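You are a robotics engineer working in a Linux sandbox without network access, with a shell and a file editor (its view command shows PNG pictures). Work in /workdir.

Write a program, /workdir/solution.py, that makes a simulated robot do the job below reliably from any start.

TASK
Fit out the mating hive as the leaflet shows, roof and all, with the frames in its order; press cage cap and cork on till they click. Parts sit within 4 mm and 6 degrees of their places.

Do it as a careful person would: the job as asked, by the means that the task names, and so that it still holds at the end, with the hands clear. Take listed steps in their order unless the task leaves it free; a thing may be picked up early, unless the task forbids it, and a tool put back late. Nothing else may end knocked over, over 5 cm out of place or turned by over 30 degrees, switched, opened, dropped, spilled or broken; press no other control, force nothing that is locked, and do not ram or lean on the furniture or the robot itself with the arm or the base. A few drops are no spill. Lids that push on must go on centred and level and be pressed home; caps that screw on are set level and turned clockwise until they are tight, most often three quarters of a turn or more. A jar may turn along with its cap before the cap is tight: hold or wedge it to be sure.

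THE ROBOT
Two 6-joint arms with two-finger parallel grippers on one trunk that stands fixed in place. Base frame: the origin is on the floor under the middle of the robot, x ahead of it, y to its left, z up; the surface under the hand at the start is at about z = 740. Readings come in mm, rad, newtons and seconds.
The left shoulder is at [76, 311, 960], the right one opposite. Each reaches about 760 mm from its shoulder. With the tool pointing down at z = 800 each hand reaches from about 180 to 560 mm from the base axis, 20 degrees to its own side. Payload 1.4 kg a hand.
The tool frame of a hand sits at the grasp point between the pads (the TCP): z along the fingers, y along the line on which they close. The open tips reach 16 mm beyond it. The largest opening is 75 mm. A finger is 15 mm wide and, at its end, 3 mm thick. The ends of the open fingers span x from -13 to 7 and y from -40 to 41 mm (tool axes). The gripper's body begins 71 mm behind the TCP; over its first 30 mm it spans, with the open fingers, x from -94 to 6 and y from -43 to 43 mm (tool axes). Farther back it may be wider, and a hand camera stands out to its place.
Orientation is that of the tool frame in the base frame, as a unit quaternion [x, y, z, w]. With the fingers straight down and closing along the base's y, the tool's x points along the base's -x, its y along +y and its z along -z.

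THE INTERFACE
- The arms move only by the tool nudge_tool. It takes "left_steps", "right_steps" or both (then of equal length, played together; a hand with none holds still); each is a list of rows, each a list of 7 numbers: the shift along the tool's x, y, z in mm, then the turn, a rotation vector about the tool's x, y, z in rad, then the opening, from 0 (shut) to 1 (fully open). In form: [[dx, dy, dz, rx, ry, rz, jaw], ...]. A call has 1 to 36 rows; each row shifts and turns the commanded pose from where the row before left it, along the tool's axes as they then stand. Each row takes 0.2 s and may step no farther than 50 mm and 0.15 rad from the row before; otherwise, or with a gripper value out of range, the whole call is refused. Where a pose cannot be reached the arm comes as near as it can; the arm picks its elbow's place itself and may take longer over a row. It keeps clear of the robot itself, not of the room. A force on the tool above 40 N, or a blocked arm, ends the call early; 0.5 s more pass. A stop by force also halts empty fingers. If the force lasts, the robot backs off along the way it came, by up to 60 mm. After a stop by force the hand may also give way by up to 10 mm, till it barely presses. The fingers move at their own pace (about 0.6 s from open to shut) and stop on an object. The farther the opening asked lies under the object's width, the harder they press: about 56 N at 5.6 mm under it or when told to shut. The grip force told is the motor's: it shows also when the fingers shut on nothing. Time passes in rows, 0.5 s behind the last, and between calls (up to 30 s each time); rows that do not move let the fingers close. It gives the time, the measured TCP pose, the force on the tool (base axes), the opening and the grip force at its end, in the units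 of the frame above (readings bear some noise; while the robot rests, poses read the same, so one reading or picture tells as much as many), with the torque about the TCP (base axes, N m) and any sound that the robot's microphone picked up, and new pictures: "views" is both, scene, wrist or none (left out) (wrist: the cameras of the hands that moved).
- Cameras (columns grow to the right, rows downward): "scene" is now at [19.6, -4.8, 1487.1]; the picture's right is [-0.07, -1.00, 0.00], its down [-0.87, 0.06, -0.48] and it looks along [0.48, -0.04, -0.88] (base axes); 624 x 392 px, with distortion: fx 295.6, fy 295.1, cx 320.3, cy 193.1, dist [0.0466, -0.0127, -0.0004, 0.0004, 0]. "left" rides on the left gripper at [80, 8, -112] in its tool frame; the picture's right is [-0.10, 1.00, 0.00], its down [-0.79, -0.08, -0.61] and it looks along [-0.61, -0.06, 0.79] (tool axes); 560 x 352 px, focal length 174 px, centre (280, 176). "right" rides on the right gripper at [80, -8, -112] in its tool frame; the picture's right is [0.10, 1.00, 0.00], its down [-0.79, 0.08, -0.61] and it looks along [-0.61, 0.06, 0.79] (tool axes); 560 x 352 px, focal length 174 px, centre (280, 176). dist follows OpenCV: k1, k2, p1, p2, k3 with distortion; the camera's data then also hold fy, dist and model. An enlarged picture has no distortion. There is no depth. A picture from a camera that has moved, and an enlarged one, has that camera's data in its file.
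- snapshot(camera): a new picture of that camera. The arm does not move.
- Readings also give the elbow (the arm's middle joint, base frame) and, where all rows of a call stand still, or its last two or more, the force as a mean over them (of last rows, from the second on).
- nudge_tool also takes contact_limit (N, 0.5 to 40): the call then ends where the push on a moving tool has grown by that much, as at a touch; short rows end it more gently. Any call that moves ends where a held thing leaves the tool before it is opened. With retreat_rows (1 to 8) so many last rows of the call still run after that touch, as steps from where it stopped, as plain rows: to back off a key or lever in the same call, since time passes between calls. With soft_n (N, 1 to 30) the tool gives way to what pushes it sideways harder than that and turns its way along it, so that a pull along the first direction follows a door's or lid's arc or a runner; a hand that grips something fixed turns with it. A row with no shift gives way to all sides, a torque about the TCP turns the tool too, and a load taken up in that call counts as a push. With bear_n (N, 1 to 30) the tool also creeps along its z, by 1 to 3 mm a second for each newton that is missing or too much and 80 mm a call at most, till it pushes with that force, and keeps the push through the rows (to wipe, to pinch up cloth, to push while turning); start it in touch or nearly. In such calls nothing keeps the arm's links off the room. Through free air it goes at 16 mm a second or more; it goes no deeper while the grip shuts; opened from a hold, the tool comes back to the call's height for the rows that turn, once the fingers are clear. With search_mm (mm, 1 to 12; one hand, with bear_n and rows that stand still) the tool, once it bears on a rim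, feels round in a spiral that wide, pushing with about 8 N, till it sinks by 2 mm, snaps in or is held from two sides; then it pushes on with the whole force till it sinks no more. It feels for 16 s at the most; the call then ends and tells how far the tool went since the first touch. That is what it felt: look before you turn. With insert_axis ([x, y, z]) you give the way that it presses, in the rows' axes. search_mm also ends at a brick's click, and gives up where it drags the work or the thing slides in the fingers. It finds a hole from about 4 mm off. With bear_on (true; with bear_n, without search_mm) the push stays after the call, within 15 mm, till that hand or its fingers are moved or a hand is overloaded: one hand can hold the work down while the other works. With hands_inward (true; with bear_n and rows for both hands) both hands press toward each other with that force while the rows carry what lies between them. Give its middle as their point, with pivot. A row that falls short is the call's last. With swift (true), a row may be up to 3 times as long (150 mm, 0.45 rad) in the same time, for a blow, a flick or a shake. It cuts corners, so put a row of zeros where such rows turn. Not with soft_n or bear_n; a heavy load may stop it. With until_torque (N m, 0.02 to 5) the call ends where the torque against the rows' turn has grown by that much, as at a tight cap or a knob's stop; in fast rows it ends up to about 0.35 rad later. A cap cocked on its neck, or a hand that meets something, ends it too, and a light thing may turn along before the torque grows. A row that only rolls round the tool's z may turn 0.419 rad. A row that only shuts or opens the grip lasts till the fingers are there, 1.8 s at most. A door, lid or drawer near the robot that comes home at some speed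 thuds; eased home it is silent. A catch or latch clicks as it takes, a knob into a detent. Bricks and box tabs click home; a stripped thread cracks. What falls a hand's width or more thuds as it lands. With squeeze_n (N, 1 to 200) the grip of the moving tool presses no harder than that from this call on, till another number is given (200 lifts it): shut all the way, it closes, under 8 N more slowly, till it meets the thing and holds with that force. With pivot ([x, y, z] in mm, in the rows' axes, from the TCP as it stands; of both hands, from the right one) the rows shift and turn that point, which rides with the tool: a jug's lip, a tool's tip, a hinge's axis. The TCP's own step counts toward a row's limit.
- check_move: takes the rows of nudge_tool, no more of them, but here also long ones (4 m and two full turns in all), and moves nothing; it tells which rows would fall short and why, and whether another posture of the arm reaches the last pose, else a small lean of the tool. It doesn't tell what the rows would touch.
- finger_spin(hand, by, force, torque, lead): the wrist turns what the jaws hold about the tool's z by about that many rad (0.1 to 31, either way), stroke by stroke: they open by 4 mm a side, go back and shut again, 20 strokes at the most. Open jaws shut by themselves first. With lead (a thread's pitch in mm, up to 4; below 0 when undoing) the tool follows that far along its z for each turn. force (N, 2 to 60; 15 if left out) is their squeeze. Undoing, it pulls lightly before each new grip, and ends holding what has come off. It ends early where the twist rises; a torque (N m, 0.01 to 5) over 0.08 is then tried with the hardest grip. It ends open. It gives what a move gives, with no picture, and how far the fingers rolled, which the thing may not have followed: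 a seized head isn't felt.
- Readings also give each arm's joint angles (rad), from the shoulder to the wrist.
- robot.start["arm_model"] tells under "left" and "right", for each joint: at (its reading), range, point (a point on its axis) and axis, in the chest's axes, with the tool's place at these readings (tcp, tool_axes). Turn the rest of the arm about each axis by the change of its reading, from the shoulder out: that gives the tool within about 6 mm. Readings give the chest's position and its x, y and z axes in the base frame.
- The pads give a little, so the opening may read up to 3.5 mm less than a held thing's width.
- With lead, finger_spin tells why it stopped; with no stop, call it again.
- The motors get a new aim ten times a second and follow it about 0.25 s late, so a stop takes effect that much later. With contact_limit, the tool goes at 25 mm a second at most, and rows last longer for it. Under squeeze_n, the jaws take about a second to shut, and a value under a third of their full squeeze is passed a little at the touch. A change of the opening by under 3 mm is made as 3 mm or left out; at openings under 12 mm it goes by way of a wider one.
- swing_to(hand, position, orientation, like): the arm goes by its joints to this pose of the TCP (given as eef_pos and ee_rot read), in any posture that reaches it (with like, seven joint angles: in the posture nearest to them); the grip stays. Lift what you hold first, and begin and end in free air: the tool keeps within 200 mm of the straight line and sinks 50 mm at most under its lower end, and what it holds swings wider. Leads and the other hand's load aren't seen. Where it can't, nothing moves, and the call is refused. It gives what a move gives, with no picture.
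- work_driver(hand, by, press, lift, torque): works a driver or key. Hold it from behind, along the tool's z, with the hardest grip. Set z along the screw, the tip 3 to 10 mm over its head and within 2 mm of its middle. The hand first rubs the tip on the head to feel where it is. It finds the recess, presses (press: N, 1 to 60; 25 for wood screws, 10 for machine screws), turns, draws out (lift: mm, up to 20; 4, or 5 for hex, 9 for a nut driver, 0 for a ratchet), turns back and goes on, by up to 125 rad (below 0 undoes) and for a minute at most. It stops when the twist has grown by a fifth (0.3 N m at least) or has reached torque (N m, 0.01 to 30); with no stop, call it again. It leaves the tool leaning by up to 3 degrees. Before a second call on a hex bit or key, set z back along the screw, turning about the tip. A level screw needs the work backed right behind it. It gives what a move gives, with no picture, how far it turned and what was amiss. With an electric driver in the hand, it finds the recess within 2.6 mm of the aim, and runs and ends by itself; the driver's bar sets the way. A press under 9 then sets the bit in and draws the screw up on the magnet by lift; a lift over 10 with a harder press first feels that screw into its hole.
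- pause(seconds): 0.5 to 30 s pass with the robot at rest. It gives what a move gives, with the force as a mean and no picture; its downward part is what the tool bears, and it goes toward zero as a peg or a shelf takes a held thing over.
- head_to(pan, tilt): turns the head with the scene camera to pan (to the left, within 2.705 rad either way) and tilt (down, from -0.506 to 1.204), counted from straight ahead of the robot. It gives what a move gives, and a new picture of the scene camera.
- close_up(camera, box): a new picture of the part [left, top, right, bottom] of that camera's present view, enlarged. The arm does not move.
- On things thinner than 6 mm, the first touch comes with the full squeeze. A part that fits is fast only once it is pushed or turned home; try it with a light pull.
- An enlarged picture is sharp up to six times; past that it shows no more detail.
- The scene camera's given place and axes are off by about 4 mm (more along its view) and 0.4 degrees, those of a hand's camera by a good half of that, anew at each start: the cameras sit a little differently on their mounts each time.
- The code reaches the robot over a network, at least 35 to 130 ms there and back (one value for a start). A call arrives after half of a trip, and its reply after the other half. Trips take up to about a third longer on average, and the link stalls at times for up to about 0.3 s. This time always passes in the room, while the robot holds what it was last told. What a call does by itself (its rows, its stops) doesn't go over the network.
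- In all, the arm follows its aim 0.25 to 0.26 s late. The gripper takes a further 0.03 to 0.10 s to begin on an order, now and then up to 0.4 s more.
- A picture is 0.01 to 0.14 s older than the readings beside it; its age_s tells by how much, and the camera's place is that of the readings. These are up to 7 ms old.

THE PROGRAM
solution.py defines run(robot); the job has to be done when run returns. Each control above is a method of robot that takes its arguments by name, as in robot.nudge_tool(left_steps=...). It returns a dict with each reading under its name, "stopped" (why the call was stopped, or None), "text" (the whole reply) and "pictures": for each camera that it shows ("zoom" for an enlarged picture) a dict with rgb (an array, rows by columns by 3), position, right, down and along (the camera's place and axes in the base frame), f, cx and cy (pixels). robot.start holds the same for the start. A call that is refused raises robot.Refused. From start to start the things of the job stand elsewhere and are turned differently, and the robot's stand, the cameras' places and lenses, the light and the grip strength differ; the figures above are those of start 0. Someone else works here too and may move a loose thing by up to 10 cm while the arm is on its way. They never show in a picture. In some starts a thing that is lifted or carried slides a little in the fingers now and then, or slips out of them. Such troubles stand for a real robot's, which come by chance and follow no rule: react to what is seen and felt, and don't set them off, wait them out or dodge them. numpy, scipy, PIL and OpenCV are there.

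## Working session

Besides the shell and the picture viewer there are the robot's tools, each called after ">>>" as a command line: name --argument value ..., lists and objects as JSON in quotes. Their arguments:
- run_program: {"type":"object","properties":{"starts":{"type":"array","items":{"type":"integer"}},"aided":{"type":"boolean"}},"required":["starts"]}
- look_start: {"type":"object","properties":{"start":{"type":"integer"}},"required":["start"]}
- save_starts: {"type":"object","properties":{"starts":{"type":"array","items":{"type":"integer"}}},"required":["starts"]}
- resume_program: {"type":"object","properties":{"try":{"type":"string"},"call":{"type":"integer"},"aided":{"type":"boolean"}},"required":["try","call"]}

Start 0 reads:
time_s: 0.0
left_eef_pos: [257.1, 465.1, 994.5]
left_ee_rot: [-0.006, 1.0, -0.002, -0.002]
left_contact_force: [0.0, -0.7, 0.0]
left_ft_torque: [-0.01, -0.02, 0.01]
left_opening: 74.9
left_finger_force: 0.0
left_joint angles: [-0.604, 0.082, 0.0, 1.684, 1.381, 1.569, -0.592]
left_elbow: [94.1, 322.9, 1223.0]
right_eef_pos: [309.1, -126.8, 996.0]
right_ee_rot: [-0.008, 1.0, -0.001, 0.003]
right_contact_force: [0.1, 0.3, -0.2]
right_ft_torque: [-0.02, -0.01, 0.03]
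right_opening: 74.9
right_finger_force: 0.0
right_joint angles: [0.539, 0.262, 0.0, 1.463, 1.412, 1.576, 0.522]
right_elbow: [136.2, -255.0, 1215.1]
chest position: [0.0, 0.1, 959.9]
chest axes: [[1.0, -0.0004, 0.0], [0.0004, 1.0, 0.0], [0.0, 0.0, 1.0]]
head pan, tilt: [-0.073, 1.07]
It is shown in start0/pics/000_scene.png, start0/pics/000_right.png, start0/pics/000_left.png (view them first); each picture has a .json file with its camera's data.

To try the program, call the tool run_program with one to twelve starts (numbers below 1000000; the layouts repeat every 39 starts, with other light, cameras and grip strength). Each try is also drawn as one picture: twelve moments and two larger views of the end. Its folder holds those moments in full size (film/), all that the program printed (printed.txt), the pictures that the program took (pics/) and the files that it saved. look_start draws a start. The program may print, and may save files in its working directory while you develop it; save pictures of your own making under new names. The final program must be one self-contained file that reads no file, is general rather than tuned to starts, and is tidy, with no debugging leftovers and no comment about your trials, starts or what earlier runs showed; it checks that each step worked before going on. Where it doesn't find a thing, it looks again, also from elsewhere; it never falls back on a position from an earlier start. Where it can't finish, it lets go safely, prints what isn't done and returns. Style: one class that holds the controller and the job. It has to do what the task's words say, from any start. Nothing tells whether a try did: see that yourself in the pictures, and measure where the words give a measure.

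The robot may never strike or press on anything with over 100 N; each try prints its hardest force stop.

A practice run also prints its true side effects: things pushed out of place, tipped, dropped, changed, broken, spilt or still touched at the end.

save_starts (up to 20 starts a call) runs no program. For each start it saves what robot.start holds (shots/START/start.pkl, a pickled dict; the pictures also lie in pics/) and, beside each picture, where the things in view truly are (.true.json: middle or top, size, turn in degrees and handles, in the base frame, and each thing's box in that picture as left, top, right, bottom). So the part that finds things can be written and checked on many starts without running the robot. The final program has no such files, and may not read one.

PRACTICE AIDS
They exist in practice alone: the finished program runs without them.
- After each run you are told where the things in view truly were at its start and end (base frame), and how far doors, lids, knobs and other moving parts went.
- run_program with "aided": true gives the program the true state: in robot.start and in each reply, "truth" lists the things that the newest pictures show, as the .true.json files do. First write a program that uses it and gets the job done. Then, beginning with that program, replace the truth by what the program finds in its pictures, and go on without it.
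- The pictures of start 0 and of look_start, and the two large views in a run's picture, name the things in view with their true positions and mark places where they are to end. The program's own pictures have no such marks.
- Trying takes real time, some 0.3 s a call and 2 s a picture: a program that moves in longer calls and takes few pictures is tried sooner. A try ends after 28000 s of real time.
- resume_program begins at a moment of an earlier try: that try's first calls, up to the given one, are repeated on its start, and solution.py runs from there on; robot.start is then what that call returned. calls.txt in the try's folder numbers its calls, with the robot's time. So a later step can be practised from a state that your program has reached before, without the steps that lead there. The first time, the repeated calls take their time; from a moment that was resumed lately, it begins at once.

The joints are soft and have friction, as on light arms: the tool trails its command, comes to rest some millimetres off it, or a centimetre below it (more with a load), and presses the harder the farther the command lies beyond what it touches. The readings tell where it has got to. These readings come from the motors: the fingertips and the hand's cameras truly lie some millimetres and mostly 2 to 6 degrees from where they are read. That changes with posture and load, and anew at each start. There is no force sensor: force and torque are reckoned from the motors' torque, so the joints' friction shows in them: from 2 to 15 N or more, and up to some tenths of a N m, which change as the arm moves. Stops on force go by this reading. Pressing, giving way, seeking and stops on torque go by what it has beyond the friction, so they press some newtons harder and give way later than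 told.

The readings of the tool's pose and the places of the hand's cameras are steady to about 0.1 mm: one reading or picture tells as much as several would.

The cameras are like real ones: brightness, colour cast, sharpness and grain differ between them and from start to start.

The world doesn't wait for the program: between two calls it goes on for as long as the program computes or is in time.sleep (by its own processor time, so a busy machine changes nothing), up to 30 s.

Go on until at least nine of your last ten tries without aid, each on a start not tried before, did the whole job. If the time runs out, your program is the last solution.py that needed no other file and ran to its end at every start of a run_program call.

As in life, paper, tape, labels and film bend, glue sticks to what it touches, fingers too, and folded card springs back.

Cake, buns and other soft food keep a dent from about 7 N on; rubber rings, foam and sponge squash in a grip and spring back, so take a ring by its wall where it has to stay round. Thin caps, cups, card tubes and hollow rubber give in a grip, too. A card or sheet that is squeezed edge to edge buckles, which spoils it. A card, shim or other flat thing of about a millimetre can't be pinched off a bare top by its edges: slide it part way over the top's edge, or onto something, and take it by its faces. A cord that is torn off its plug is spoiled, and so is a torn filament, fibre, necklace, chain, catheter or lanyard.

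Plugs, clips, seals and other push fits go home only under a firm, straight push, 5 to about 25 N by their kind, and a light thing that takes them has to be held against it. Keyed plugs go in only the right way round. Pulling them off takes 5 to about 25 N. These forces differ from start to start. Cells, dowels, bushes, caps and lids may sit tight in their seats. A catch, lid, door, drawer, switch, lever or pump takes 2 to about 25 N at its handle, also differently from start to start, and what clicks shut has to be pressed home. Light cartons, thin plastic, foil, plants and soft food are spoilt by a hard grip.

```bash
cd /workdir; ls -laR . | head -50; cat start0/pics/*.json; nproc; free -g; python3 -V; pip list 2>/dev/null
```

```text
.:
total 16
drwxr-xr-x  4 agent agent 4096 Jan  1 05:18 .
drwxr-xr-x 22 root  root  4096 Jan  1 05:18 ..
drwxr-xr-x  2 agent agent 4096 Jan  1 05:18 pics
drwxr-xr-x  3 agent agent 4096 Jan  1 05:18 start0

./pics:
total 8
drwxr-xr-x 2 agent agent 4096 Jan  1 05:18 .
drwxr-xr-x 4 agent agent 4096 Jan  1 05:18 ..

./start0:
total 12
drwxr-xr-x 3 agent agent 4096 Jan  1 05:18 .
drwxr-xr-x 4 agent agent 4096 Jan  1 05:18 ..
drwxr-xr-x 2 agent agent 4096 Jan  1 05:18 pics

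./start0/pics:
total 988
drwxr-xr-x 2 agent agent   4096 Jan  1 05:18 .
drwxr-xr-x 3 agent agent   4096 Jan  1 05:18 ..
-rw-r--r-- 1 agent agent    197 Jan  1  1970 000_left.json
-rw-r--r-- 1 agent agent 295395 Jan  1  1970 000_left.png
-rw-r--r-- 1 agent agent    197 Jan  1  1970 000_right.json
-rw-r--r-- 1 agent agent 302651 Jan  1  1970 000_right.png
-rw-r--r-- 1 agent agent    274 Jan  1  1970 000_scene.json
-rw-r--r-- 1 agent agent 386486 Jan  1  1970 000_scene.png
{"position": [177.2, 472.2, 1106.3], "right": [0.0853, 0.9964, -0.0051], "down": [0.7899, -0.0645, 0.6099], "along": [0.6073, -0.056, -0.7925], "f": 174.2, "cx": 280.0, "cy": 176.0, "age_s": 0.092}{"position": [229.3, -134.8, 1107.7], "right": [-0.1141, 0.9935, -0.0039], "down": [0.782, 0.0922, 0.6165], "along": [0.6128, 0.0673, -0.7874], "f": 174.2, "cx": 280.0, "cy": 176.0, "age_s": 0.098}{"position": [19.6, -4.8, 1487.1], "right": [-0.0735, -0.9973, 0.0], "down": [-0.8744, 0.0645, -0.4809], "along": [0.4796, -0.0354, -0.8768], "f": 295.6, "cx": 320.3, "cy": 193.1, "fy": 295.1, "dist": [0.0466, -0.0127, -0.0004, 0.0004, 0], "model": "radial", "age_s": 0.114}2
               total        used        free      shared  buff/cache   available
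Mem:               3           0           3           0           0           3
Swap:              0           0           0
Python 3.13.15
```

View /workdir/start0/pics/000_scene.png

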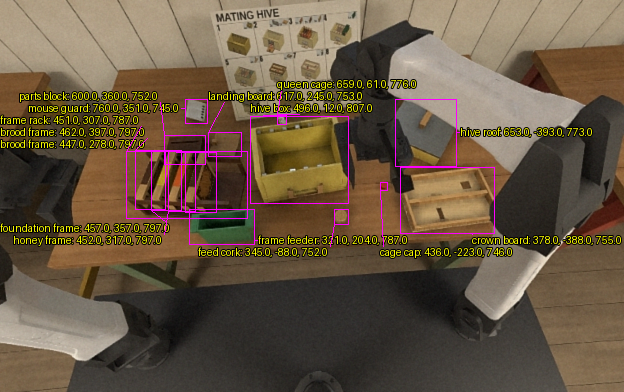

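View /workdir/start0/pics/000_right.png

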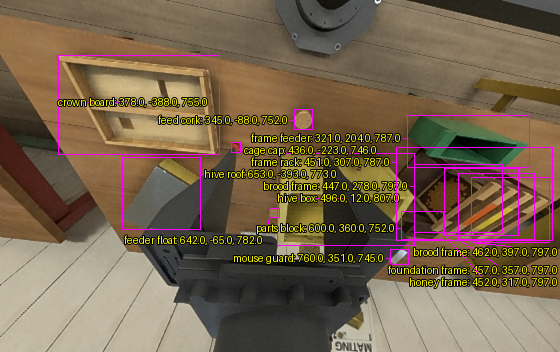

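View /workdir/start0/pics/000_left.png

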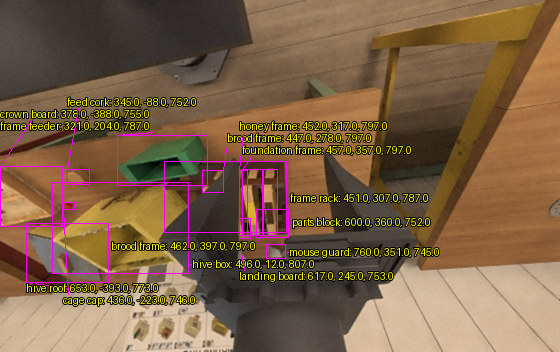

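>>> save_starts --starts '[0,1,2,3,4,5,6,7,8,9,10,11,12,13,14,15,16,17,18,19]'

```text
shots/0: start.pkl, pics/000_scene.true.json, pics/000_right.true.json, pics/000_left.true.json
shots/1: start.pkl, pics/000_scene.true.json, pics/000_right.true.json, pics/000_left.true.json
shots/2: start.pkl, pics/000_scene.true.json, pics/000_right.true.json, pics/000_left.true.json
shots/3: start.pkl, pics/000_scene.true.json, pics/000_right.true.json, pics/000_left.true.json
shots/4: start.pkl, pics/000_scene.true.json, pics/000_right.true.json, pics/000_left.true.json
shots/5: start.pkl, pics/000_scene.true.json, pics/000_right.true.json, pics/000_left.true.json
shots/6: start.pkl, pics/000_scene.true.json, pics/000_right.true.json, pics/000_left.true.json
shots/7: start.pkl, pics/000_scene.true.json, pics/000_right.true.json, pics/000_left.true.json
shots/8: start.pkl, pics/000_scene.true.json, pics/000_right.true.json, pics/000_left.true.json
shots/9: start.pkl, pics/000_scene.true.json, pics/000_right.true.json, pics/000_left.true.json
shots/10: start.pkl, pics/000_scene.true.json, pics/000_right.true.json, pics/000_left.true.json
shots/11: start.pkl, pics/000_scene.true.json, pics/000_right.true.json, pics/000_left.true.json
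shots/12: start.pkl, pics/000_scene.true.json, pics/000_right.true.json, pics/000_left.true.json
shots/13: start.pkl, pics/000_scene.true.json, pics/000_right.true.json, pics/000_left.true.json
shots/14: start.pkl, pics/000_scene.true.json, pics/000_right.true.json, pics/000_left.true.json
shots/15: start.pkl, pics/000_scene.true.json, pics/000_right.true.json, pics/000_left.true.json
shots/16: start.pkl, pics/000_scene.true.json, pics/000_right.true.json, pics/000_left.true.json
shots/17: start.pkl, pics/000_scene.true.json, pics/000_right.true.json, pics/000_left.true.json
shots/18: start.pkl, pics/000_scene.true.json, pics/000_right.true.json, pics/000_left.true.json
shots/19: start.pkl, pics/000_scene.true.json, pics/000_right.true.json, pics/000_left.true.json
```

>>> look_start --start 1

```text
time_s: 0.0
left_eef_pos: [250.4, 479.0, 992.0]
left_ee_rot: [-0.005, 1.0, 0.004, -0.006]
left_contact_force: [0.0, -0.2, 0.1]
left_ft_torque: [0.05, 0.0, -0.01]
left_opening: 75.0
left_finger_force: 0.0
left_joint angles: [-0.646, 0.091, 0.0, 1.684, 1.37, 1.585, -0.634]
left_elbow: [95.1, 326.0, 1223.1]
right_eef_pos: [305.2, -131.9, 996.1]
right_ee_rot: [-0.008, 1.0, 0.006, -0.001]
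right_contact_force: [0.6, 0.0, 0.8]
right_ft_torque: [-0.01, 0.0, 0.03]
right_opening: 75.0
right_finger_force: 0.1
right_joint angles: [0.524, 0.239, 0.0, 1.492, 1.405, 1.559, 0.508]
right_elbow: [131.0, -259.1, 1216.1]
chest position: [-0.1, 0.1, 960.1]
chest axes: [[1.0, -0.0004, 0.0], [0.0004, 1.0, 0.0], [0.0, 0.0, 1.0]]
head pan, tilt: [0.007, 0.972]
pictures: runs/002_start1/pics/000_scene.png, runs/002_start1/pics/000_right.png, runs/002_start1/pics/000_left.png
```

```bash
cd /workdir; ls -R shots/0 runs; cat shots/0/pics/000_scene.true.json; echo; python3 -c "
import pickle
d=pickle.load(open('shots/0/start.pkl','rb'))
for k,v in d.items():
    if k=='pictures':
        for c,p in v.items(): print(c,{a:(b if a!='rgb' else b.shape) for a,b in p.items()})
    else: print(k,':',v)
"; python3 -c "
import numpy, scipy, cv2, PIL; print(numpy.__version__, scipy.__version__, cv2.__version__, PIL.__version__)"; python3 -c "import matplotlib; print(matplotlib.__version__)"; python3 -c "import sklearn"; python3 -c "import torch"; which gcc g++ cc
```

```text
runs:
002_start1

runs/002_start1:
pics

runs/002_start1/pics:
000_left.json
000_left.png
000_right.json
000_right.png
000_scene.json
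000_scene.png

shots/0:
pics
start.pkl

shots/0/pics:
000_left.json
000_left.png
000_left.true.json
000_right.json
000_right.png
000_right.true.json
000_scene.json
000_scene.png
000_scene.true.json
{"time_s": 0.0, "things": [{"name": "hive box", "centre": [496.0, 12.0, 807.0], "size": [238.0, 169.0, 135.0], "yaw": -83.0, "tilt": 0, "foot_top_z": [740.0, 875.0], "box": [250, 116, 348, 203]}, {"name": "landing board", "centre": [617.0, 245.0, 753.0], "size": [90.0, 79.0, 26.0], "yaw": 170.0, "tilt": 0, "foot_top_z": [740.0, 766.0], "box": [208, 132, 241, 156]}, {"name": "mouse guard", "centre": [760.0, 351.0, 745.0], "size": [80.0, 26.0, 56.0], "yaw": -179.0, "tilt": 60, "foot_top_z": [720.0, 771.0], "box": [185, 99, 207, 123]}, {"name": "foundation frame", "centre": [457.0, 357.0, 797.0], "size": [19.0, 146.0, 94.0], "yaw": -97.0, "tilt": 0, "foot_top_z": [750.0, 844.0], "box": [151, 150, 181, 210]}, {"name": "brood frame", "centre": [447.0, 278.0, 797.0], "size": [19.0, 146.0, 94.0], "yaw": -97.0, "tilt": 0, "foot_top_z": [750.0, 844.0], "box": [185, 152, 216, 212]}, {"name": "brood frame", "centre": [462.0, 397.0, 797.0], "size": [19.0, 146.0, 94.0], "yaw": -97.0, "tilt": 0, "foot_top_z": [750.0, 844.0], "box": [135, 150, 165, 209]}, {"name": "honey frame", "centre": [452.0, 317.0, 797.0], "size": [19.0, 146.0, 94.0], "yaw": -97.0, "tilt": 0, "foot_top_z": [750.0, 844.0], "box": [168, 151, 195, 211]}, {"name": "frame feeder", "centre": [321.0, 204.0, 787.0], "size": [46.0, 146.0, 94.0], "yaw": 1.0, "tilt": 0, "foot_top_z": [740.0, 834.0], "box": [189, 209, 254, 244]}, {"name": "feeder float", "centre": [642.0, -65.0, 782.0], "size": [34.0, 104.0, 84.0], "yaw": 1.0, "tilt": 0, "foot_top_z": [740.0, 824.0]}, {"name": "crown board", "centre": [378.0, -388.0, 755.0], "size":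 [238.0, 160.0, 30.0], "yaw": -86.0, "tilt": 0, "foot_top_z": [740.0, 770.0], "box": [400, 167, 494, 233]}, {"name": "queen cage", "centre": [659.0, 61.0, 776.0], "size": [18.0, 40.0, 73.0], "yaw": 108.0, "tilt": 0, "foot_top_z": [740.0, 813.0], "box": [277, 114, 286, 124]}, {"name": "hive roof", "centre": [653.0, -393.0, 773.0], "size": [259.0, 181.0, 66.0], "yaw": -35.0, "tilt": 0, "foot_top_z": [740.0, 806.0], "box": [395, 99, 456, 166]}, {"name": "cage cap", "centre": [436.0, -223.0, 746.0], "size": [19.0, 19.0, 12.0], "yaw": 62.0, "tilt": 0, "foot_top_z": [740.0, 752.0], "box": [380, 182, 387, 190]}, {"name": "feed cork", "centre": [345.0, -88.0, 752.0], "size": [36.0, 35.0, 24.0], "yaw": -13.0, "tilt": 0, "foot_top_z": [740.0, 764.0], "box": [334, 209, 348, 224]}, {"name": "frame rack", "centre": [451.0, 307.0, 787.0], "size": [250.0, 148.0, 94.0], "yaw": -97.0, "tilt": 0, "foot_top_z": [740.0, 834.0], "box": [126, 151, 247, 218]}, {"name": "parts block", "centre": [600.0, 360.0, 752.0], "size": [100.0, 90.0, 24.0], "yaw": -90.0, "tilt": 0, "foot_top_z": [740.0, 764.0], "box": [164, 135, 205, 164]}]}
stopped : None
text : time_s: 0.0
left_eef_pos: [257.1, 465.1, 994.5]
left_ee_rot: [-0.006, 1.0, -0.002, -0.002]
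left_contact_force: [0.0, -0.7, 0.0]
left_ft_torque: [-0.01, -0.02, 0.01]
left_opening: 74.9
left_finger_force: 0.0
left_joint angles: [-0.604, 0.082, 0.0, 1.684, 1.381, 1.569, -0.592]
left_elbow: [94.1, 322.9, 1223.0]
right_eef_pos: [309.1, -126.8, 996.0]
right_ee_rot: [-0.008, 1.0, -0.001, 0.003]
right_contact_force: [0.1, 0.3, -0.2]
right_ft_torque: [-0.02, -0.01, 0.03]
right_opening: 74.9
right_finger_force: 0.0
right_joint angles: [0.539, 0.262, 0.0, 1.463, 1.412, 1.576, 0.522]
right_elbow: [136.2, -255.0, 1215.1]
chest position: [0.0, 0.1, 959.9]
chest axes: [[1.0, -0.0004, 0.0], [0.0004, 1.0, 0.0], [0.0, 0.0, 1.0]]
head pan, tilt: [-0.073, 1.07]
time_s : 0.0
left_eef_pos : [257.1, 465.1, 994.5]
left_ee_rot : [-0.006, 1.0, -0.002, -0.002]
left_contact_force : [0.0, -0.7, 0.0]
left_ft_torque : [-0.01, -0.02, 0.01]
left_opening : 74.9
left_finger_force : 0.0
left_joint angles : [-0.604, 0.082, 0.0, 1.684, 1.381, 1.569, -0.592]
left_elbow : [94.1, 322.9, 1223.0]
right_eef_pos : [309.1, -126.8, 996.0]
right_ee_rot : [-0.008, 1.0, -0.001, 0.003]
right_contact_force : [0.1, 0.3, -0.2]
right_ft_torque : [-0.02, -0.01, 0.03]
right_opening : 74.9
right_finger_force : 0.0
right_joint angles : [0.539, 0.262, 0.0, 1.463, 1.412, 1.576, 0.522]
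right_elbow : [136.2, -255.0, 1215.1]
chest position : [0.0, 0.1, 959.9]
chest axes : [[1.0, -0.0004, 0.0], [0.0004, 1.0, 0.0], [0.0, 0.0, 1.0]]
head pan, tilt : [-0.073, 1.07]
scene {'position': array([  19.6,   -4.8, 1487.1]), 'right': array([-0.0735, -0.9973,  0.    ]), 'down': array([-0.8744,  0.0645, -0.4809]), 'along': array([ 0.4796, -0.0354, -0.8768]), 'f': 295.6, 'cx': 320.3, 'cy': 193.1, 'fy': 295.1, 'dist': array([ 0.0466, -0.0127, -0.0004,  0.0004,  0.    ]), 'model': 'radial', 'age_s': 0.114, 'rgb': (392, 624, 3)}
right {'position': array([ 229.3, -134.8, 1107.7]), 'right': array([-0.1141,  0.9935, -0.0039]), 'down': array([0.782 , 0.0922, 0.6165]), 'along': array([ 0.6128,  0.0673, -0.7874]), 'f': 174.2, 'cx': 280.0, 'cy': 176.0, 'age_s': 0.098, 'rgb': (352, 560, 3)}
left {'position': array([ 177.2,  472.2, 1106.3]), 'right': array([ 0.0853,  0.9964, -0.0051]), 'down': array([ 0.7899, -0.0645,  0.6099]), 'along': array([ 0.6073, -0.056 , -0.7925]), 'f': 174.2, 'cx': 280.0, 'cy': 176.0, 'age_s': 0.092, 'rgb': (352, 560, 3)}
arm_model : {'left': {'at': [-0.60371, 0.08151, 0.0, 1.68372, 1.38125, 1.56957, -0.59184], 'range': [[-2.58309, 3.01942], [-1.53589, 2.05949], [0.0, 0.0], [0.03491, 3.05433], [-1.53589, 1.53589], [0.03491, 3.10669], [-2.05949, 2.05949]], 'point': [[60.0, 300.0, -40.9], [76.5, 311.3, 0.0], [76.5, 311.3, 0.0], [94.2, 323.5, 263.1], [301.6, 466.6, 274.7], [333.8, 488.8, 200.5], [301.2, 466.3, 165.4]], 'axis': [[0.0, 0.0, -1.0], [-0.5677, 0.8232, 0.0], [0.0, 0.0, 0.0], [-0.5677, 0.8232, 0.0], [-0.5677, 0.8232, 0.0], [0.8232, 0.5677, -0.0048], [0.0032, 0.0038, 1.0]], 'slides': [False, False, False, False, False, False, False], 'tcp': [256.8, 465.2, 34.5], 'tool_axes': [[-0.9999, -0.0118, 0.0032], [-0.0118, 0.9999, -0.0037], [-0.0032, -0.0038,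 -1.0]]}, 'right': {'at': [0.53861, 0.26197, 0.0, 1.46328, 1.41197, 1.57551, 0.52255], 'range': [[-2.58309, 3.01942], [-1.53589, 2.05949], [0.0, 0.0], [0.03491, 3.05433], [-1.53589, 1.53589], [0.03491, 3.10669], [-2.05949, 2.05949]], 'point': [[60.0, -300.0, -40.9], [77.2, -289.7, 0.0], [77.2, -289.7, 0.0], [135.9, -254.6, 255.0], [351.6, -125.7, 276.5], [385.8, -105.3, 202.7], [352.1, -125.6, 167.2]], 'axis': [[0.0, 0.0, 1.0], [-0.513, 0.8584, 0.0], [0.0, 0.0, 0.0], [-0.513, 0.8584, 0.0], [-0.513, 0.8584, 0.0], [-0.8584, -0.513, -0.0043], [0.0061, -0.0018, -1.0]], 'slides': [False, False, False, False, False, False, False], 'tcp': [308.9, -126.6, 36.0], 'tool_axes': [[-0.9999, -0.016, -0.0061], [-0.016, 0.9999, -0.0019], [0.0061, -0.0018, -1.0]]}}
2.3.5 1.16.1 4.12.0 12.3.0Traceback (most recent call last):
  File "<string>", line 1, in <module>
    import matplotlib; print(matplotlib.__version__)
    ^^^^^^^^^^^^^^^^^
ModuleNotFoundError: No module named 'matplotlib'
Traceback (most recent call last):
  File "<string>", line 1, in <module>
    import sklearn
ModuleNotFoundError: No module named 'sklearn'
Traceback (most recent call last):
  File "<string>", line 1, in <module>
    import torch
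ModuleNotFoundError: No module named 'torch'
which: no gcc in (/usr/local/sbin:/usr/local/bin:/usr/sbin:/usr/bin:/sbin:/bin)
which: no g++ in (/usr/local/sbin:/usr/local/bin:/usr/sbin:/usr/bin:/sbin:/bin)
which: no cc in (/usr/local/sbin:/usr/local/bin:/usr/sbin:/usr/bin:/sbin:/bin)
```

View /workdir/runs/002_start1/pics/000_scene.png

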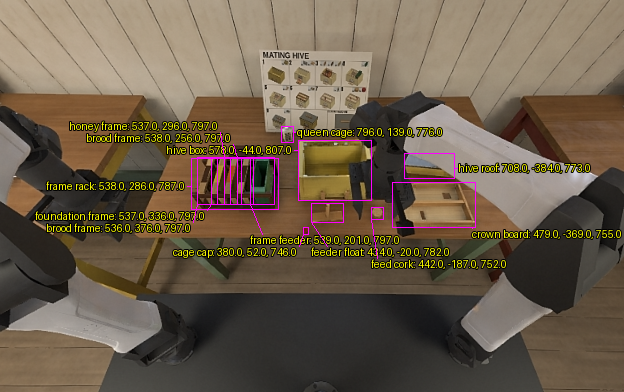

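>>> save_starts --starts '[20,21,22,23,24,25,26,27,28,29,30,31,32,33,34,35,36,37,38,39]'

```text
shots/20: start.pkl, pics/000_scene.true.json, pics/000_right.true.json, pics/000_left.true.json
shots/21: start.pkl, pics/000_scene.true.json, pics/000_right.true.json, pics/000_left.true.json
shots/22: start.pkl, pics/000_scene.true.json, pics/000_right.true.json, pics/000_left.true.json
shots/23: start.pkl, pics/000_scene.true.json, pics/000_right.true.json, pics/000_left.true.json
shots/24: start.pkl, pics/000_scene.true.json, pics/000_right.true.json, pics/000_left.true.json
shots/25: start.pkl, pics/000_scene.true.json, pics/000_right.true.json, pics/000_left.true.json
shots/26: start.pkl, pics/000_scene.true.json, pics/000_right.true.json, pics/000_left.true.json
shots/27: start.pkl, pics/000_scene.true.json, pics/000_right.true.json, pics/000_left.true.json
shots/28: start.pkl, pics/000_scene.true.json, pics/000_right.true.json, pics/000_left.true.json
shots/29: start.pkl, pics/000_scene.true.json, pics/000_right.true.json, pics/000_left.true.json
shots/30: start.pkl, pics/000_scene.true.json, pics/000_right.true.json, pics/000_left.true.json
shots/31: start.pkl, pics/000_scene.true.json, pics/000_right.true.json, pics/000_left.true.json
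shots/32: start.pkl, pics/000_scene.true.json, pics/000_right.true.json, pics/000_left.true.json
shots/33: start.pkl, pics/000_scene.true.json, pics/000_right.true.json, pics/000_left.true.json
shots/34: start.pkl, pics/000_scene.true.json, pics/000_right.true.json, pics/000_left.true.json
shots/35: start.pkl, pics/000_scene.true.json, pics/000_right.true.json, pics/000_left.true.json
shots/36: start.pkl, pics/000_scene.true.json, pics/000_right.true.json, pics/000_left.true.json
shots/37: start.pkl, pics/000_scene.true.json, pics/000_right.true.json, pics/000_left.true.json
shots/38: start.pkl, pics/000_scene.true.json, pics/000_right.true.json, pics/000_left.true.json
shots/39: start.pkl, pics/000_scene.true.json, pics/000_right.true.json, pics/000_left.true.json
```

```bash
cd /workdir; mkdir -p tools view; cat > tools/sum.py <<'E'
import json,glob,sys
for s in range(40):
    th={}
    for c in ['scene','left','right']:
        d=json.load(open(f'shots/{s}/pics/000_{c}.true.json'))
        for t in d['things']:
            th[(t['name'],tuple(t['centre']))]=t
    print('START',s)
    for k in sorted(th):
        t=th[k]
        print('   ',t['name'],[int(x) for x in t['centre']],[int(x) for x in t['size']],int(t['yaw']),t['tilt'],{a:b for a,b in t.items() if a not in('name','centre','size','yaw','tilt','foot_top_z','box')} or '')
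E
python3 tools/sum.py > view/sum.txt; head -170 view/sum.txt
```

```text
START 0
    brood frame [447, 278, 797] [19, 146, 94] -97 0 
    brood frame [462, 397, 797] [19, 146, 94] -97 0 
    cage cap [436, -223, 746] [19, 19, 12] 62 0 
    crown board [378, -388, 755] [238, 160, 30] -86 0 
    feed cork [345, -88, 752] [36, 35, 24] -13 0 
    feeder float [642, -65, 782] [34, 104, 84] 1 0 
    foundation frame [457, 357, 797] [19, 146, 94] -97 0 
    frame feeder [321, 204, 787] [46, 146, 94] 1 0 
    frame rack [451, 307, 787] [250, 148, 94] -97 0 
    hive box [496, 12, 807] [238, 169, 135] -83 0 
    hive roof [653, -393, 773] [259, 181, 66] -35 0 
    honey frame [452, 317, 797] [19, 146, 94] -97 0 
    landing board [617, 245, 753] [90, 79, 26] 170 0 
    mouse guard [760, 351, 745] [80, 26, 56] -179 60 
    parts block [600, 360, 752] [100, 90, 24] -90 0 
    queen cage [659, 61, 776] [18, 40, 73] 108 0 
START 1
    brood frame [536, 376, 797] [19, 146, 94] -89 0 
    brood frame [538, 256, 797] [19, 146, 94] -89 0 
    cage cap [380, 52, 746] [19, 19, 12] 176 0 
    crown board [479, -369, 755] [238, 160, 30] -89 0 
    feed cork [442, -187, 752] [36, 35, 24] -63 0 
    feeder float [434, -20, 782] [34, 104, 84] 6 0 
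    foundation frame [537, 336, 797] [19, 146, 94] -89 0 
    frame feeder [539, 201, 797] [46, 146, 94] -89 0 
    frame rack [538, 286, 787] [250, 148, 94] -89 0 
    hive box [578, -44, 807] [238, 169, 135] -88 0 
    hive roof [708, -384, 773] [259, 181, 66] -97 0 
    honey frame [537, 296, 797] [19, 146, 94] -89 0 
    queen cage [796, 139, 776] [18, 40, 73] 23 0 
START 2
    brood frame [368, 228, 797] [19, 146, 94] -95 0 
    brood frame [378, 348, 797] [19, 146, 94] -95 0 
    crown board [380, -362, 755] [238, 160, 30] -91 0 
    feed cork [329, -109, 752] [36, 35, 24] -165 0 
    feeder float [319, 37, 782] [34, 104, 84] 6 0 
    foundation frame [375, 308, 797] [19, 146, 94] -95 0 
    frame feeder [363, 173, 797] [46, 146, 94] -95 0 
    frame rack [370, 258, 787] [250, 148, 94] -95 0 
    hive box [469, -38, 807] [238, 169, 135] -89 0 
    hive roof [619, -341, 773] [259, 181, 66] 93 0 
    honey frame [371, 268, 797] [19, 146, 94] -95 0 
    landing board [561, 196, 753] [90, 79, 26] -91 0 
    parts block [600, 310, 752] [100, 90, 24] -90 0 
    queen cage [749, 131, 776] [18, 40, 73] 101 0 
START 3
    brood frame [289, 387, 797] [19, 146, 94] -88 0 
    brood frame [292, 267, 797] [19, 146, 94] -88 0 
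    cage cap [261, -38, 746] [19, 19, 12] 111 0 
    crown board [302, -318, 755] [238, 160, 30] -93 0 
    feed cork [254, -89, 752] [36, 35, 24] -164 0 
    feeder float [240, 89, 782] [34, 104, 84] 17 0 
    foundation frame [290, 347, 797] [19, 146, 94] -88 0 
    frame feeder [430, 514, 787] [46, 146, 94] -85 0 
    frame rack [292, 297, 787] [250, 148, 94] -88 0 
    hive box [470, -21, 807] [238, 169, 135] -21 0 
    hive roof [506, -317, 773] [259, 181, 66] -93 0 
    honey frame [291, 307, 797] [19, 146, 94] -88 0 
    landing board [550, 191, 753] [90, 79, 26] 42 0 
    mouse guard [459, 441, 745] [80, 26, 56] -176 60 
    parts block [500, 360, 752] [100, 90, 24] -90 0 
    queen cage [648, 346, 776] [18, 40, 73] 92 0 
START 4
    brood frame [435, 366, 797] [19, 146, 94] -87 0 
    brood frame [441, 246, 797] [19, 146, 94] -87 0 
    cage cap [409, -150, 746] [19, 19, 12] -90 0 
    crown board [437, -410, 755] [238, 160, 30] -96 0 
    feed cork [407, -84, 752] [36, 35, 24] -44 0 
    feeder float [564, 154, 782] [34, 104, 84] 167 0 
    foundation frame [437, 326, 797] [19, 146, 94] -87 0 
    frame feeder [393, 58, 787] [46, 146, 94] -166 0 
    frame rack [440, 276, 787] [250, 148, 94] -87 0 
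    hive box [609, -92, 807] [238, 169, 135] 59 0 
    hive roof [709, -425, 773] [259, 181, 66] 17 0 
    honey frame [439, 286, 797] [19, 146, 94] -87 0 
    landing board [694, 152, 753] [90, 79, 26] -119 0 
    mouse guard [770, 388, 745] [80, 26, 56] 135 60 
    queen cage [626, 450, 776] [18, 40, 73] 6 0 
START 5
    brood frame [406, 343, 797] [19, 146, 94] -87 0 
    brood frame [412, 223, 797] [19, 146, 94] -87 0 
    cage cap [506, -274, 746] [19, 19, 12] 159 0 
    crown board [450, -450, 755] [238, 160, 30] -66 0 
    feed cork [332, -210, 752] [36, 35, 24] 82 0 
    feeder float [338, 42, 782] [34, 104, 84] 4 0 
    foundation frame [408, 303, 797] [19, 146, 94] -87 0 
    frame feeder [403, -87, 787] [46, 146, 94] 178 0 
    frame rack [410, 253, 787] [250, 148, 94] -87 0 
    hive box [577, -67, 807] [238, 169, 135] 95 0 
    hive roof [701, -433, 773] [259, 181, 66] -98 0 
    honey frame [410, 263, 797] [19, 146, 94] -87 0 
    landing board [680, 192, 753] [90, 79, 26] 66 0 
    mouse guard [541, 258, 745] [80, 26, 56] 106 60 
    queen cage [575, 355, 776] [18, 40, 73] 96 0 
START 6
    brood frame [497, 168, 797] [19, 146, 94] -97 0 
    brood frame [511, 287, 797] [19, 146, 94] -97 0 
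    crown board [436, -484, 755] [238, 160, 30] -93 0 
    feed cork [469, -290, 752] [36, 35, 24] -133 0 
    feeder float [367, -66, 782] [34, 104, 84] 10 0 
    foundation frame [506, 247, 797] [19, 146, 94] -97 0 
    frame feeder [490, 113, 797] [46, 146, 94] -97 0 
    frame rack [500, 198, 787] [250, 148, 94] -97 0 
    hive box [528, -114, 807] [238, 169, 135] -92 0 
    hive roof [655, -423, 773] [259, 181, 66] -85 0 
    honey frame [501, 208, 797] [19, 146, 94] -97 0 
    landing board [691, 130, 753] [90, 79, 26] 179 0 
    mouse guard [739, 1, 745] [80, 26, 56] -24 60 
    queen cage [364, 136, 776] [18, 40, 73] 154 0 
START 7
    brood frame [437, 286, 797] [19, 146, 94] -83 0 
    brood frame [452, 167, 797] [19, 146, 94] -83 0 
    cage cap [484, -289, 746] [19, 19, 12] -12 0 
    crown board [387, -471, 755] [238, 160, 30] -83 0 
    feed cork [319, -197, 752] [36, 35, 24] -21 0 
    feeder float [373, -12, 782] [34, 104, 84] -3 0 
    foundation frame [442, 246, 797] [19, 146, 94] -83 0 
    frame feeder [458, 112, 797] [46, 146, 94] -83 0 
    frame rack [448, 196, 787] [250, 148, 94] -83 0 
    hive box [550, -111, 807] [238, 169, 135] -16 0 
    hive roof [608, -424, 773] [259, 181, 66] -92 0 
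    honey frame [447, 206, 797] [19, 146, 94] -83 0 
    landing board [669, 138, 753] [90, 79, 26] -76 0 
    mouse guard [785, 297, 745] [80, 26, 56] 144 60 
    parts block [600, 260, 752] [100, 90, 24] -90 0 
    queen cage [657, 343, 776] [18, 40, 73] -131 0 
START 8
    brood frame [433, 241, 797] [19, 146, 94] -86 0 
    brood frame [442, 121, 797] [19, 146, 94] -86 0 
    cage cap [349, -294, 746] [19, 19, 12] -82 0 
    crown board [429, -467, 755] [238, 160, 30] -93 0 
    feed cork [318, -220, 752] [36, 35, 24] -95 0 
    feeder float [645, -132, 782] [34, 104, 84] 168 0 
    foundation frame [436, 201, 797] [19, 146, 94] -86 0 
    frame feeder [348, -109, 787] [46, 146, 94] -8 0 
    frame rack [440, 151, 787] [250, 148, 94] -86 0 
    hive box [501, -165, 807] [238, 169, 135] -83 0 
    hive roof [624, -458, 773] [259, 181, 66] -89 0 
    honey frame [439, 161, 797] [19, 146, 94] -86 0 
    landing board [674, -7, 753] [90, 79, 26] -3 0 
    mouse guard [689, 296, 745] [80, 26, 56] -48 60 
    parts block [600, 210, 752] [100, 90, 24] -90 0 
    queen cage [506, 370, 776] [18, 40, 73] 101 0 
START 9
    brood frame [303, 473, 797] [19, 146, 94] -86 0 
    brood frame [311, 353, 797] [19, 146, 94] -86 0 
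    cage cap [605, -154, 746] [19, 19, 12] 107 0 
    crown board [304, -292, 755] [238, 160, 30] -88 0 
    feed cork [236, -18, 752] [36, 35, 24] -166 0 
    feeder float [236, 149, 782] [34, 104, 84] 128 0 
    foundation frame [305, 433, 797] [19, 146, 94] -86 0 
    frame feeder [315, 299, 797] [46, 146, 94] -86 0 
    frame rack [309, 383, 787] [250, 148, 94] -86 0 
    hive box [409, 9, 807] [238, 169, 135] -100 0 
    hive roof [555, -331, 773] [259, 181, 66] -7 0 
    honey frame [308, 393, 797] [19, 146, 94] -86 0 
    landing board [477, 230, 753] [90, 79, 26] 93 0 
    mouse guard [516, 478, 760] [80, 26, 56] -114 29 
    parts block [461, 443, 752] [100, 90, 24] -88 0 
    queen cage [589, 183, 776] [18, 40, 73] 51 0 
START 10
    brood frame [275, 276, 797] [19, 146, 94] -85 0 
    brood frame [284, 156, 797] [19, 146, 94] -85 0 
    crown board [301, -442, 755] [238, 160, 30] -75 0 
    feed cork [256, -261, 752] [36, 35, 24] 176 0 
    feeder float [224, -114, 782] [34, 104, 84] 21 0 
    foundation frame [278, 236, 797] [19, 146, 94] -85 0 
    frame feeder [289, 101, 797] [46, 146, 94] -85 0 
    frame rack [282, 186, 787] [250, 148, 94] -85 0 
```

```bash
cd /workdir; cat > solution.py <<'E'
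import numpy as np, cv2, pickle, json
from scipy.spatial.transform import Rotation as R
def run(robot):
    s=robot.start
    print(s.keys())
    print(json.dumps(s['truth']))
    r=robot.swing_to(hand='right',position=[150,-560,1000],orientation=[0,1,0,0])
    print(r['text'])
    r=robot.swing_to(hand='left',position=[150,560,1000],orientation=[0,1,0,0])
    print(r['text'])
    r=robot.head_to(pan=0,tilt=0.85)
    print(r['text'])
    print(json.dumps(r['truth']))
    p=r['pictures']['scene']
    def proj(X):
        d=np.array(X)-p['position']
        return p['cx']+p['f']*d@p['right']/(d@p['along']),p['cy']+p['f']*d@p['down']/(d@p['along'])
    r2=robot.close_up(camera='scene',box=[220,60,400,190])
    print(r2['text'])
    print({k:(v if k!='rgb' else v.shape) for k,v in r2['pictures']['zoom'].items()})
    for t in r['truth']['things'] if isinstance(r['truth'],dict) else r['truth']:
        u,v=proj(t['centre'])
        w=max(52,max(t['size'])*0.28)
        robot.close_up(camera='scene',box=[int(u-w),int(v-w*0.63),int(u+w),int(v+w*0.63)])
        print(t['name'])
E
```

```text
(no output)
```

>>> run_program --starts '[0]' --aided true

```text
start 0: the program ran to its end; ended at 5 s after 19 calls; force stops 0; side effects: none; picture: runs/004_start0/film.png
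truly, at the start (base frame, mm): hive box middle [496.0, 12.0, 807.0], turned -83.0 degrees; landing board middle [617.0, 245.0, 753.0], turned 170.0 degrees; mouse guard middle [760.0, 351.0, 745.0], turned -179.0 degrees; foundation frame middle [457.0, 357.0, 797.0], turned -97.0 degrees; brood frame middle [447.0, 278.0, 797.0], turned -97.0 degrees; brood frame middle [462.0, 397.0, 797.0], turned -97.0 degrees; honey frame middle [452.0, 317.0, 797.0], turned -97.0 degrees; frame feeder middle [321.0, 204.0, 787.0], turned 1.0 degrees; feeder float middle [642.0, -65.0, 782.0], turned 1.0 degrees; crown board middle [378.0, -388.0, 755.0], turned -86.0 degrees; queen cage middle [659.0, 61.0, 776.0], turned 108.0 degrees; hive roof middle [653.0, -393.0, 773.0], turned -35.0 degrees; cage cap middle [436.0, -223.0, 746.0], turned 62.0 degrees; feed cork middle [345.0, -88.0, 752.0], turned -13.0 degrees; frame rack middle [451.0, 307.0, 787.0], turned -97.0 degrees; parts block middle [600.0, 360.0, 752.0], turned -90.0 degrees
truly, at the end (base frame, mm): hive box middle [496.0, 12.0, 807.0], turned -83.0 degrees; landing board middle [617.0, 245.0, 753.0], turned 170.0 degrees; mouse guard middle [760.0, 351.0, 745.0], turned -179.0 degrees; foundation frame middle [457.0, 357.0, 797.0], turned -97.0 degrees; brood frame middle [447.0, 278.0, 797.0], turned -97.0 degrees; brood frame middle [462.0, 397.0, 797.0], turned -97.0 degrees; honey frame middle [452.0, 317.0, 797.0], turned -97.0 degrees; frame feeder middle [321.0, 204.0, 787.0], turned 1.0 degrees; crown board middle [378.0, -388.0, 755.0], turned -86.0 degrees; queen cage middle [659.0, 61.0, 776.0], turned 108.0 degrees; hive roof middle [653.0, -393.0, 773.0], turned -35.0 degrees; cage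 cap middle [436.0, -223.0, 746.0], turned 62.0 degrees; feed cork middle [345.0, -88.0, 752.0], turned -13.0 degrees; frame rack middle [451.0, 307.0, 787.0], turned -97.0 degrees
 [740.0, 875.0]}, {"name": "landing board", "centre": [617.0, 245.0, 753.0], "size": [90.0, 79.0, 26.0], "yaw": 170.0, "tilt": 0, "foot_top_z": [740.0, 766.0]}, {"name": "mouse guard", "centre": [760.0, 351.0, 745.0], "size": [80.0, 26.0, 56.0], "yaw": -179.0, "tilt": 60, "foot_top_z": [720.0, 771.0]}, {"name": "foundation frame", "centre": [457.0, 357.0, 797.0], "size": [19.0, 146.0, 94.0], "yaw": -97.0, "tilt": 0, "foot_top_z": [750.0, 844.0]}, {"name": "brood frame", "centre": [447.0, 278.0, 797.0], "size": [19.0, 146.0, 94.0], "yaw": -97.0, "tilt": 0, "foot_top_z": [750.0, 844.0]}, {"name": "brood frame", "centre": [462.0, 397.0, 797.0], "size": [19.0, 146.0, 94.0], "yaw": -97.0, "tilt": 0, "foot_top_z": [750.0, 844.0]}, {"name": "honey frame", "centre": [452.0, 317.0, 797.0], "size": [19.0, 146.0, 94.0], "yaw": -97.0, "tilt": 0, "foot_top_z": [750.0, 844.0]}, {"name": "frame feeder", "centre": [321.0, 204.0, 787.0], "size": [46.0, 146.0, 94.0], "yaw": 1.0, "tilt": 0, "foot_top_z": [740.0, 834.0]}, {"name": "feeder float", "centre": [642.0, -65.0, 782.0], "size": [34.0, 104.0, 84.0], "yaw": 1.0, "tilt": 0, "foot_top_z": [740.0, 824.0]}, {"name": "crown board", "centre": [378.0, -388.0, 755.0], "size": [238.0, 160.0, 30.0], "yaw": -86.0, "tilt": 0, "foot_top_z": [740.0, 770.0]}, {"name": "queen cage", "centre": [659.0, 61.0, 776.0], "size": [18.0, 40.0, 73.0], "yaw": 108.0, "tilt": 0, "foot_top_z": [740.0, 813.0]}, {"name": "hive roof", "centre": [653.0, -393.0, 773.0], "size": [259.0, 181.0, 66.0], "yaw": -35.0, "tilt": 0, "foot_top_z": [740.0, 806.0]}, {"name": "cage cap", "centre": [436.0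, -223.0, 746.0], "size": [19.0, 19.0, 12.0], "yaw": 62.0, "tilt": 0, "foot_top_z": [740.0, 752.0]}, {"name": "feed cork", "centre": [345.0, -88.0, 752.0], "size": [36.0, 35.0, 24.0], "yaw": -13.0, "tilt": 0, "foot_top_z": [740.0, 764.0]}, {"name": "frame rack", "centre": [451.0, 307.0, 787.0], "size": [250.0, 148.0, 94.0], "yaw": -97.0, "tilt": 0, "foot_top_z": [740.0, 834.0]}]
3.01 times; it has an f, cx and cy of its own
{'position': array([  32.9,    0. , 1502.9]), 'right': array([ 7.e-04, -1.e+00,  0.e+00]), 'down': array([-7.523e-01, -6.000e-04, -6.588e-01]), 'along': array([ 6.588e-01,  5.000e-04, -7.523e-01]), 'f': 890.0, 'cx': 342.7, 'cy': 397.5, 'age_s': 0.109, 'rgb': (388, 624, 3)}
hive box
landing board
mouse guard
foundation frame
brood frame
brood frame
honey frame
frame feeder
feeder float
crown board
queen cage
hive roof
cage cap
feed cork
frame rack
```

```bash
cd /workdir; ls -R runs/004_start0; cat runs/004_start0/calls.txt; cut -c1-300 runs/004_start0/printed.txt | head -90
```

```text
runs/004_start0:
calls.txt
film
film.png
pics
printed.txt
solution.py

runs/004_start0/film:
00_0s.png
01_0s.png
02_0s.png
03_4s.png
04_4s.png
05_4s.png
06_4s.png
07_4s.png
08_4s.png
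09_5s.png
10_5s.png
11_5s.png

runs/004_start0/pics:
000_left.json
000_left.png
000_right.json
000_right.png
000_scene.json
000_scene.png
003_scene.json
003_scene.png
004_zoom.json
004_zoom.png
005_zoom.json
005_zoom.png
006_zoom.json
006_zoom.png
007_zoom.json
007_zoom.png
008_zoom.json
008_zoom.png
009_zoom.json
009_zoom.png
010_zoom.json
010_zoom.png
011_zoom.json
011_zoom.png
012_zoom.json
012_zoom.png
013_zoom.json
013_zoom.png
014_zoom.json
014_zoom.png
015_zoom.json
015_zoom.png
016_zoom.json
016_zoom.png
017_zoom.json
017_zoom.png
018_zoom.json
018_zoom.png
019_zoom.json
019_zoom.png
1 1.8 s swing_to
2 2.9 s swing_to
3 4.1 s head_to
4 4.2 s close_up
5 4.2 s close_up
6 4.3 s close_up
7 4.3 s close_up
8 4.4 s close_up
9 4.4 s close_up
10 4.5 s close_up
11 4.5 s close_up
12 4.6 s close_up
13 4.7 s close_up
14 4.7 s close_up
15 4.8 s close_up
16 4.8 s close_up
17 4.9 s close_up
18 5.0 s close_up
19 5.0 s close_up
dict_keys(['stopped', 'text', 'time_s', 'left_eef_pos', 'left_ee_rot', 'left_contact_force', 'left_ft_torque', 'left_opening', 'left_finger_force', 'left_joint angles', 'left_elbow', 'right_eef_pos', 'right_ee_rot', 'right_contact_force', 'right_ft_torque', 'right_opening', 'right_finger_force', 'ri
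[{"name": "hive box", "centre": [496.0, 12.0, 807.0], "size": [238.0, 169.0, 135.0], "yaw": -83.0, "tilt": 0, "foot_top_z": [740.0, 875.0]}, {"name": "landing board", "centre": [617.0, 245.0, 753.0], "size": [90.0, 79.0, 26.0], "yaw": 170.0, "tilt": 0, "foot_top_z": [740.0, 766.0]}, {"name": "mouse 
time_s: 1.8
left_eef_pos: [257.1, 465.0, 994.5]
left_ee_rot: [-0.005, 1.0, -0.002, -0.002]
left_contact_force: [0.0, 0.2, 0.5]
left_ft_torque: [-0.03, -0.03, 0.0]
left_opening: 74.9
left_finger_force: 0.1
left_joint angles: [-0.602, 0.082, 0.0, 1.684, 1.381, 1.569, -0.592]
left_elbow: [94.1, 322.9, 1223.0]
right_eef_pos: [151.1, -564.6, 999.4]
right_ee_rot: [0.019, 1.0, -0.006, -0.007]
right_contact_force: [4.5, -4.7, 3.3]
right_ft_torque: [-0.06, 0.07, -0.03]
right_opening: 74.9
right_finger_force: 0.0
right_joint angles: [-1.091, 0.099, 0.0, 1.648, 1.393, 1.59, -1.052]
right_elbow: [81.2, -341.1, 1222.9]
chest position: [0.0, 0.1, 959.9]
chest axes: [[1.0, -0.0001, 0.0], [0.0001, 1.0, 0.0], [0.0, 0.0, 1.0]]
head pan, tilt: [-0.073, 1.07]
time_s: 2.9
left_eef_pos: [153.0, 561.6, 996.0]
left_ee_rot: [-0.024, 1.0, -0.001, -0.001]
left_contact_force: [2.6, 3.1, 1.1]
left_ft_torque: [0.05, -0.09, 0.06]
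left_opening: 74.9
left_finger_force: 0.0
left_joint angles: [-1.091, 0.098, 0.0, 1.66, 1.388, 1.573, -1.044]
left_elbow: [81.1, 340.0, 1223.1]
right_eef_pos: [151.5, -565.0, 998.9]
right_ee_rot: [0.004, 1.0, -0.003, -0.004]
right_contact_force: [4.6, -5.8, 3.4]
right_ft_torque: [-0.05, 0.02, -0.1]
right_opening: 74.9
right_finger_force: 0.1
right_joint angles: [-1.093, 0.098, 0.0, 1.648, 1.393, 1.581, -1.086]
right_elbow: [81.2, -341.1, 1222.9]
chest position: [0.0, 0.1, 959.9]
chest axes: [[1.0, 0.0, 0.0], [0.0, 1.0, 0.0], [0.0, 0.0, 1.0]]
head pan, tilt: [-0.073, 1.07]
time_s: 4.1
left_eef_pos: [151.7, 562.9, 996.2]
left_ee_rot: [-0.007, 1.0, -0.002, -0.002]
left_contact_force: [1.2, 2.6, 0.0]
left_ft_torque: [0.1, -0.04, 0.08]
left_opening: 74.9
left_finger_force: 0.1
left_joint angles: [-1.094, 0.098, 0.0, 1.66, 1.389, 1.573, -1.082]
left_elbow: [81.0, 340.9, 1223.3]
right_eef_pos: [151.4, -564.9, 998.9]
right_ee_rot: [0.004, 1.0, -0.003, -0.004]
right_contact_force: [3.4, -6.1, 3.2]
right_ft_torque: [-0.07, 0.05, -0.04]
right_opening: 74.9
right_finger_force: 0.1
right_joint angles: [-1.093, 0.098, 0.0, 1.649, 1.393, 1.581, -1.086]
right_elbow: [81.2, -341.1, 1222.9]
chest position: [0.0, 0.1, 959.9]
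chest axes: [[1.0, 0.0, 0.0], [0.0, 1.0, 0.0], [0.0, 0.0, 1.0]]
head pan, tilt: [0.0, 0.852]
[{"name": "hive box", "centre": [496.0, 12.0, 807.0], "size": [238.0, 169.0, 135.0], "yaw": -83.0, "tilt": 0, "foot_top_z": [740.0, 875.0]}, {"name": "landing board", "centre": [617.0, 245.0, 753.0], "size": [90.0, 79.0, 26.0], "yaw": 170.0, "tilt": 0, "foot_top_z": [740.0, 766.0]}, {"name": "mouse 
3.01 times; it has an f, cx and cy of its own
{'position': array([  32.9,    0. , 1502.9]), 'right': array([ 7.e-04, -1.e+00,  0.e+00]), 'down': array([-7.523e-01, -6.000e-04, -6.588e-01]), 'along': array([ 6.588e-01,  5.000e-04, -7.523e-01]), 'f': 890.0, 'cx': 342.7, 'cy': 397.5, 'age_s': 0.109, 'rgb': (388, 624, 3)}
hive box
landing board
mouse guard
foundation frame
brood frame
brood frame
honey frame
frame feeder
feeder float
crown board
queen cage
hive roof
cage cap
feed cork
frame rack
```

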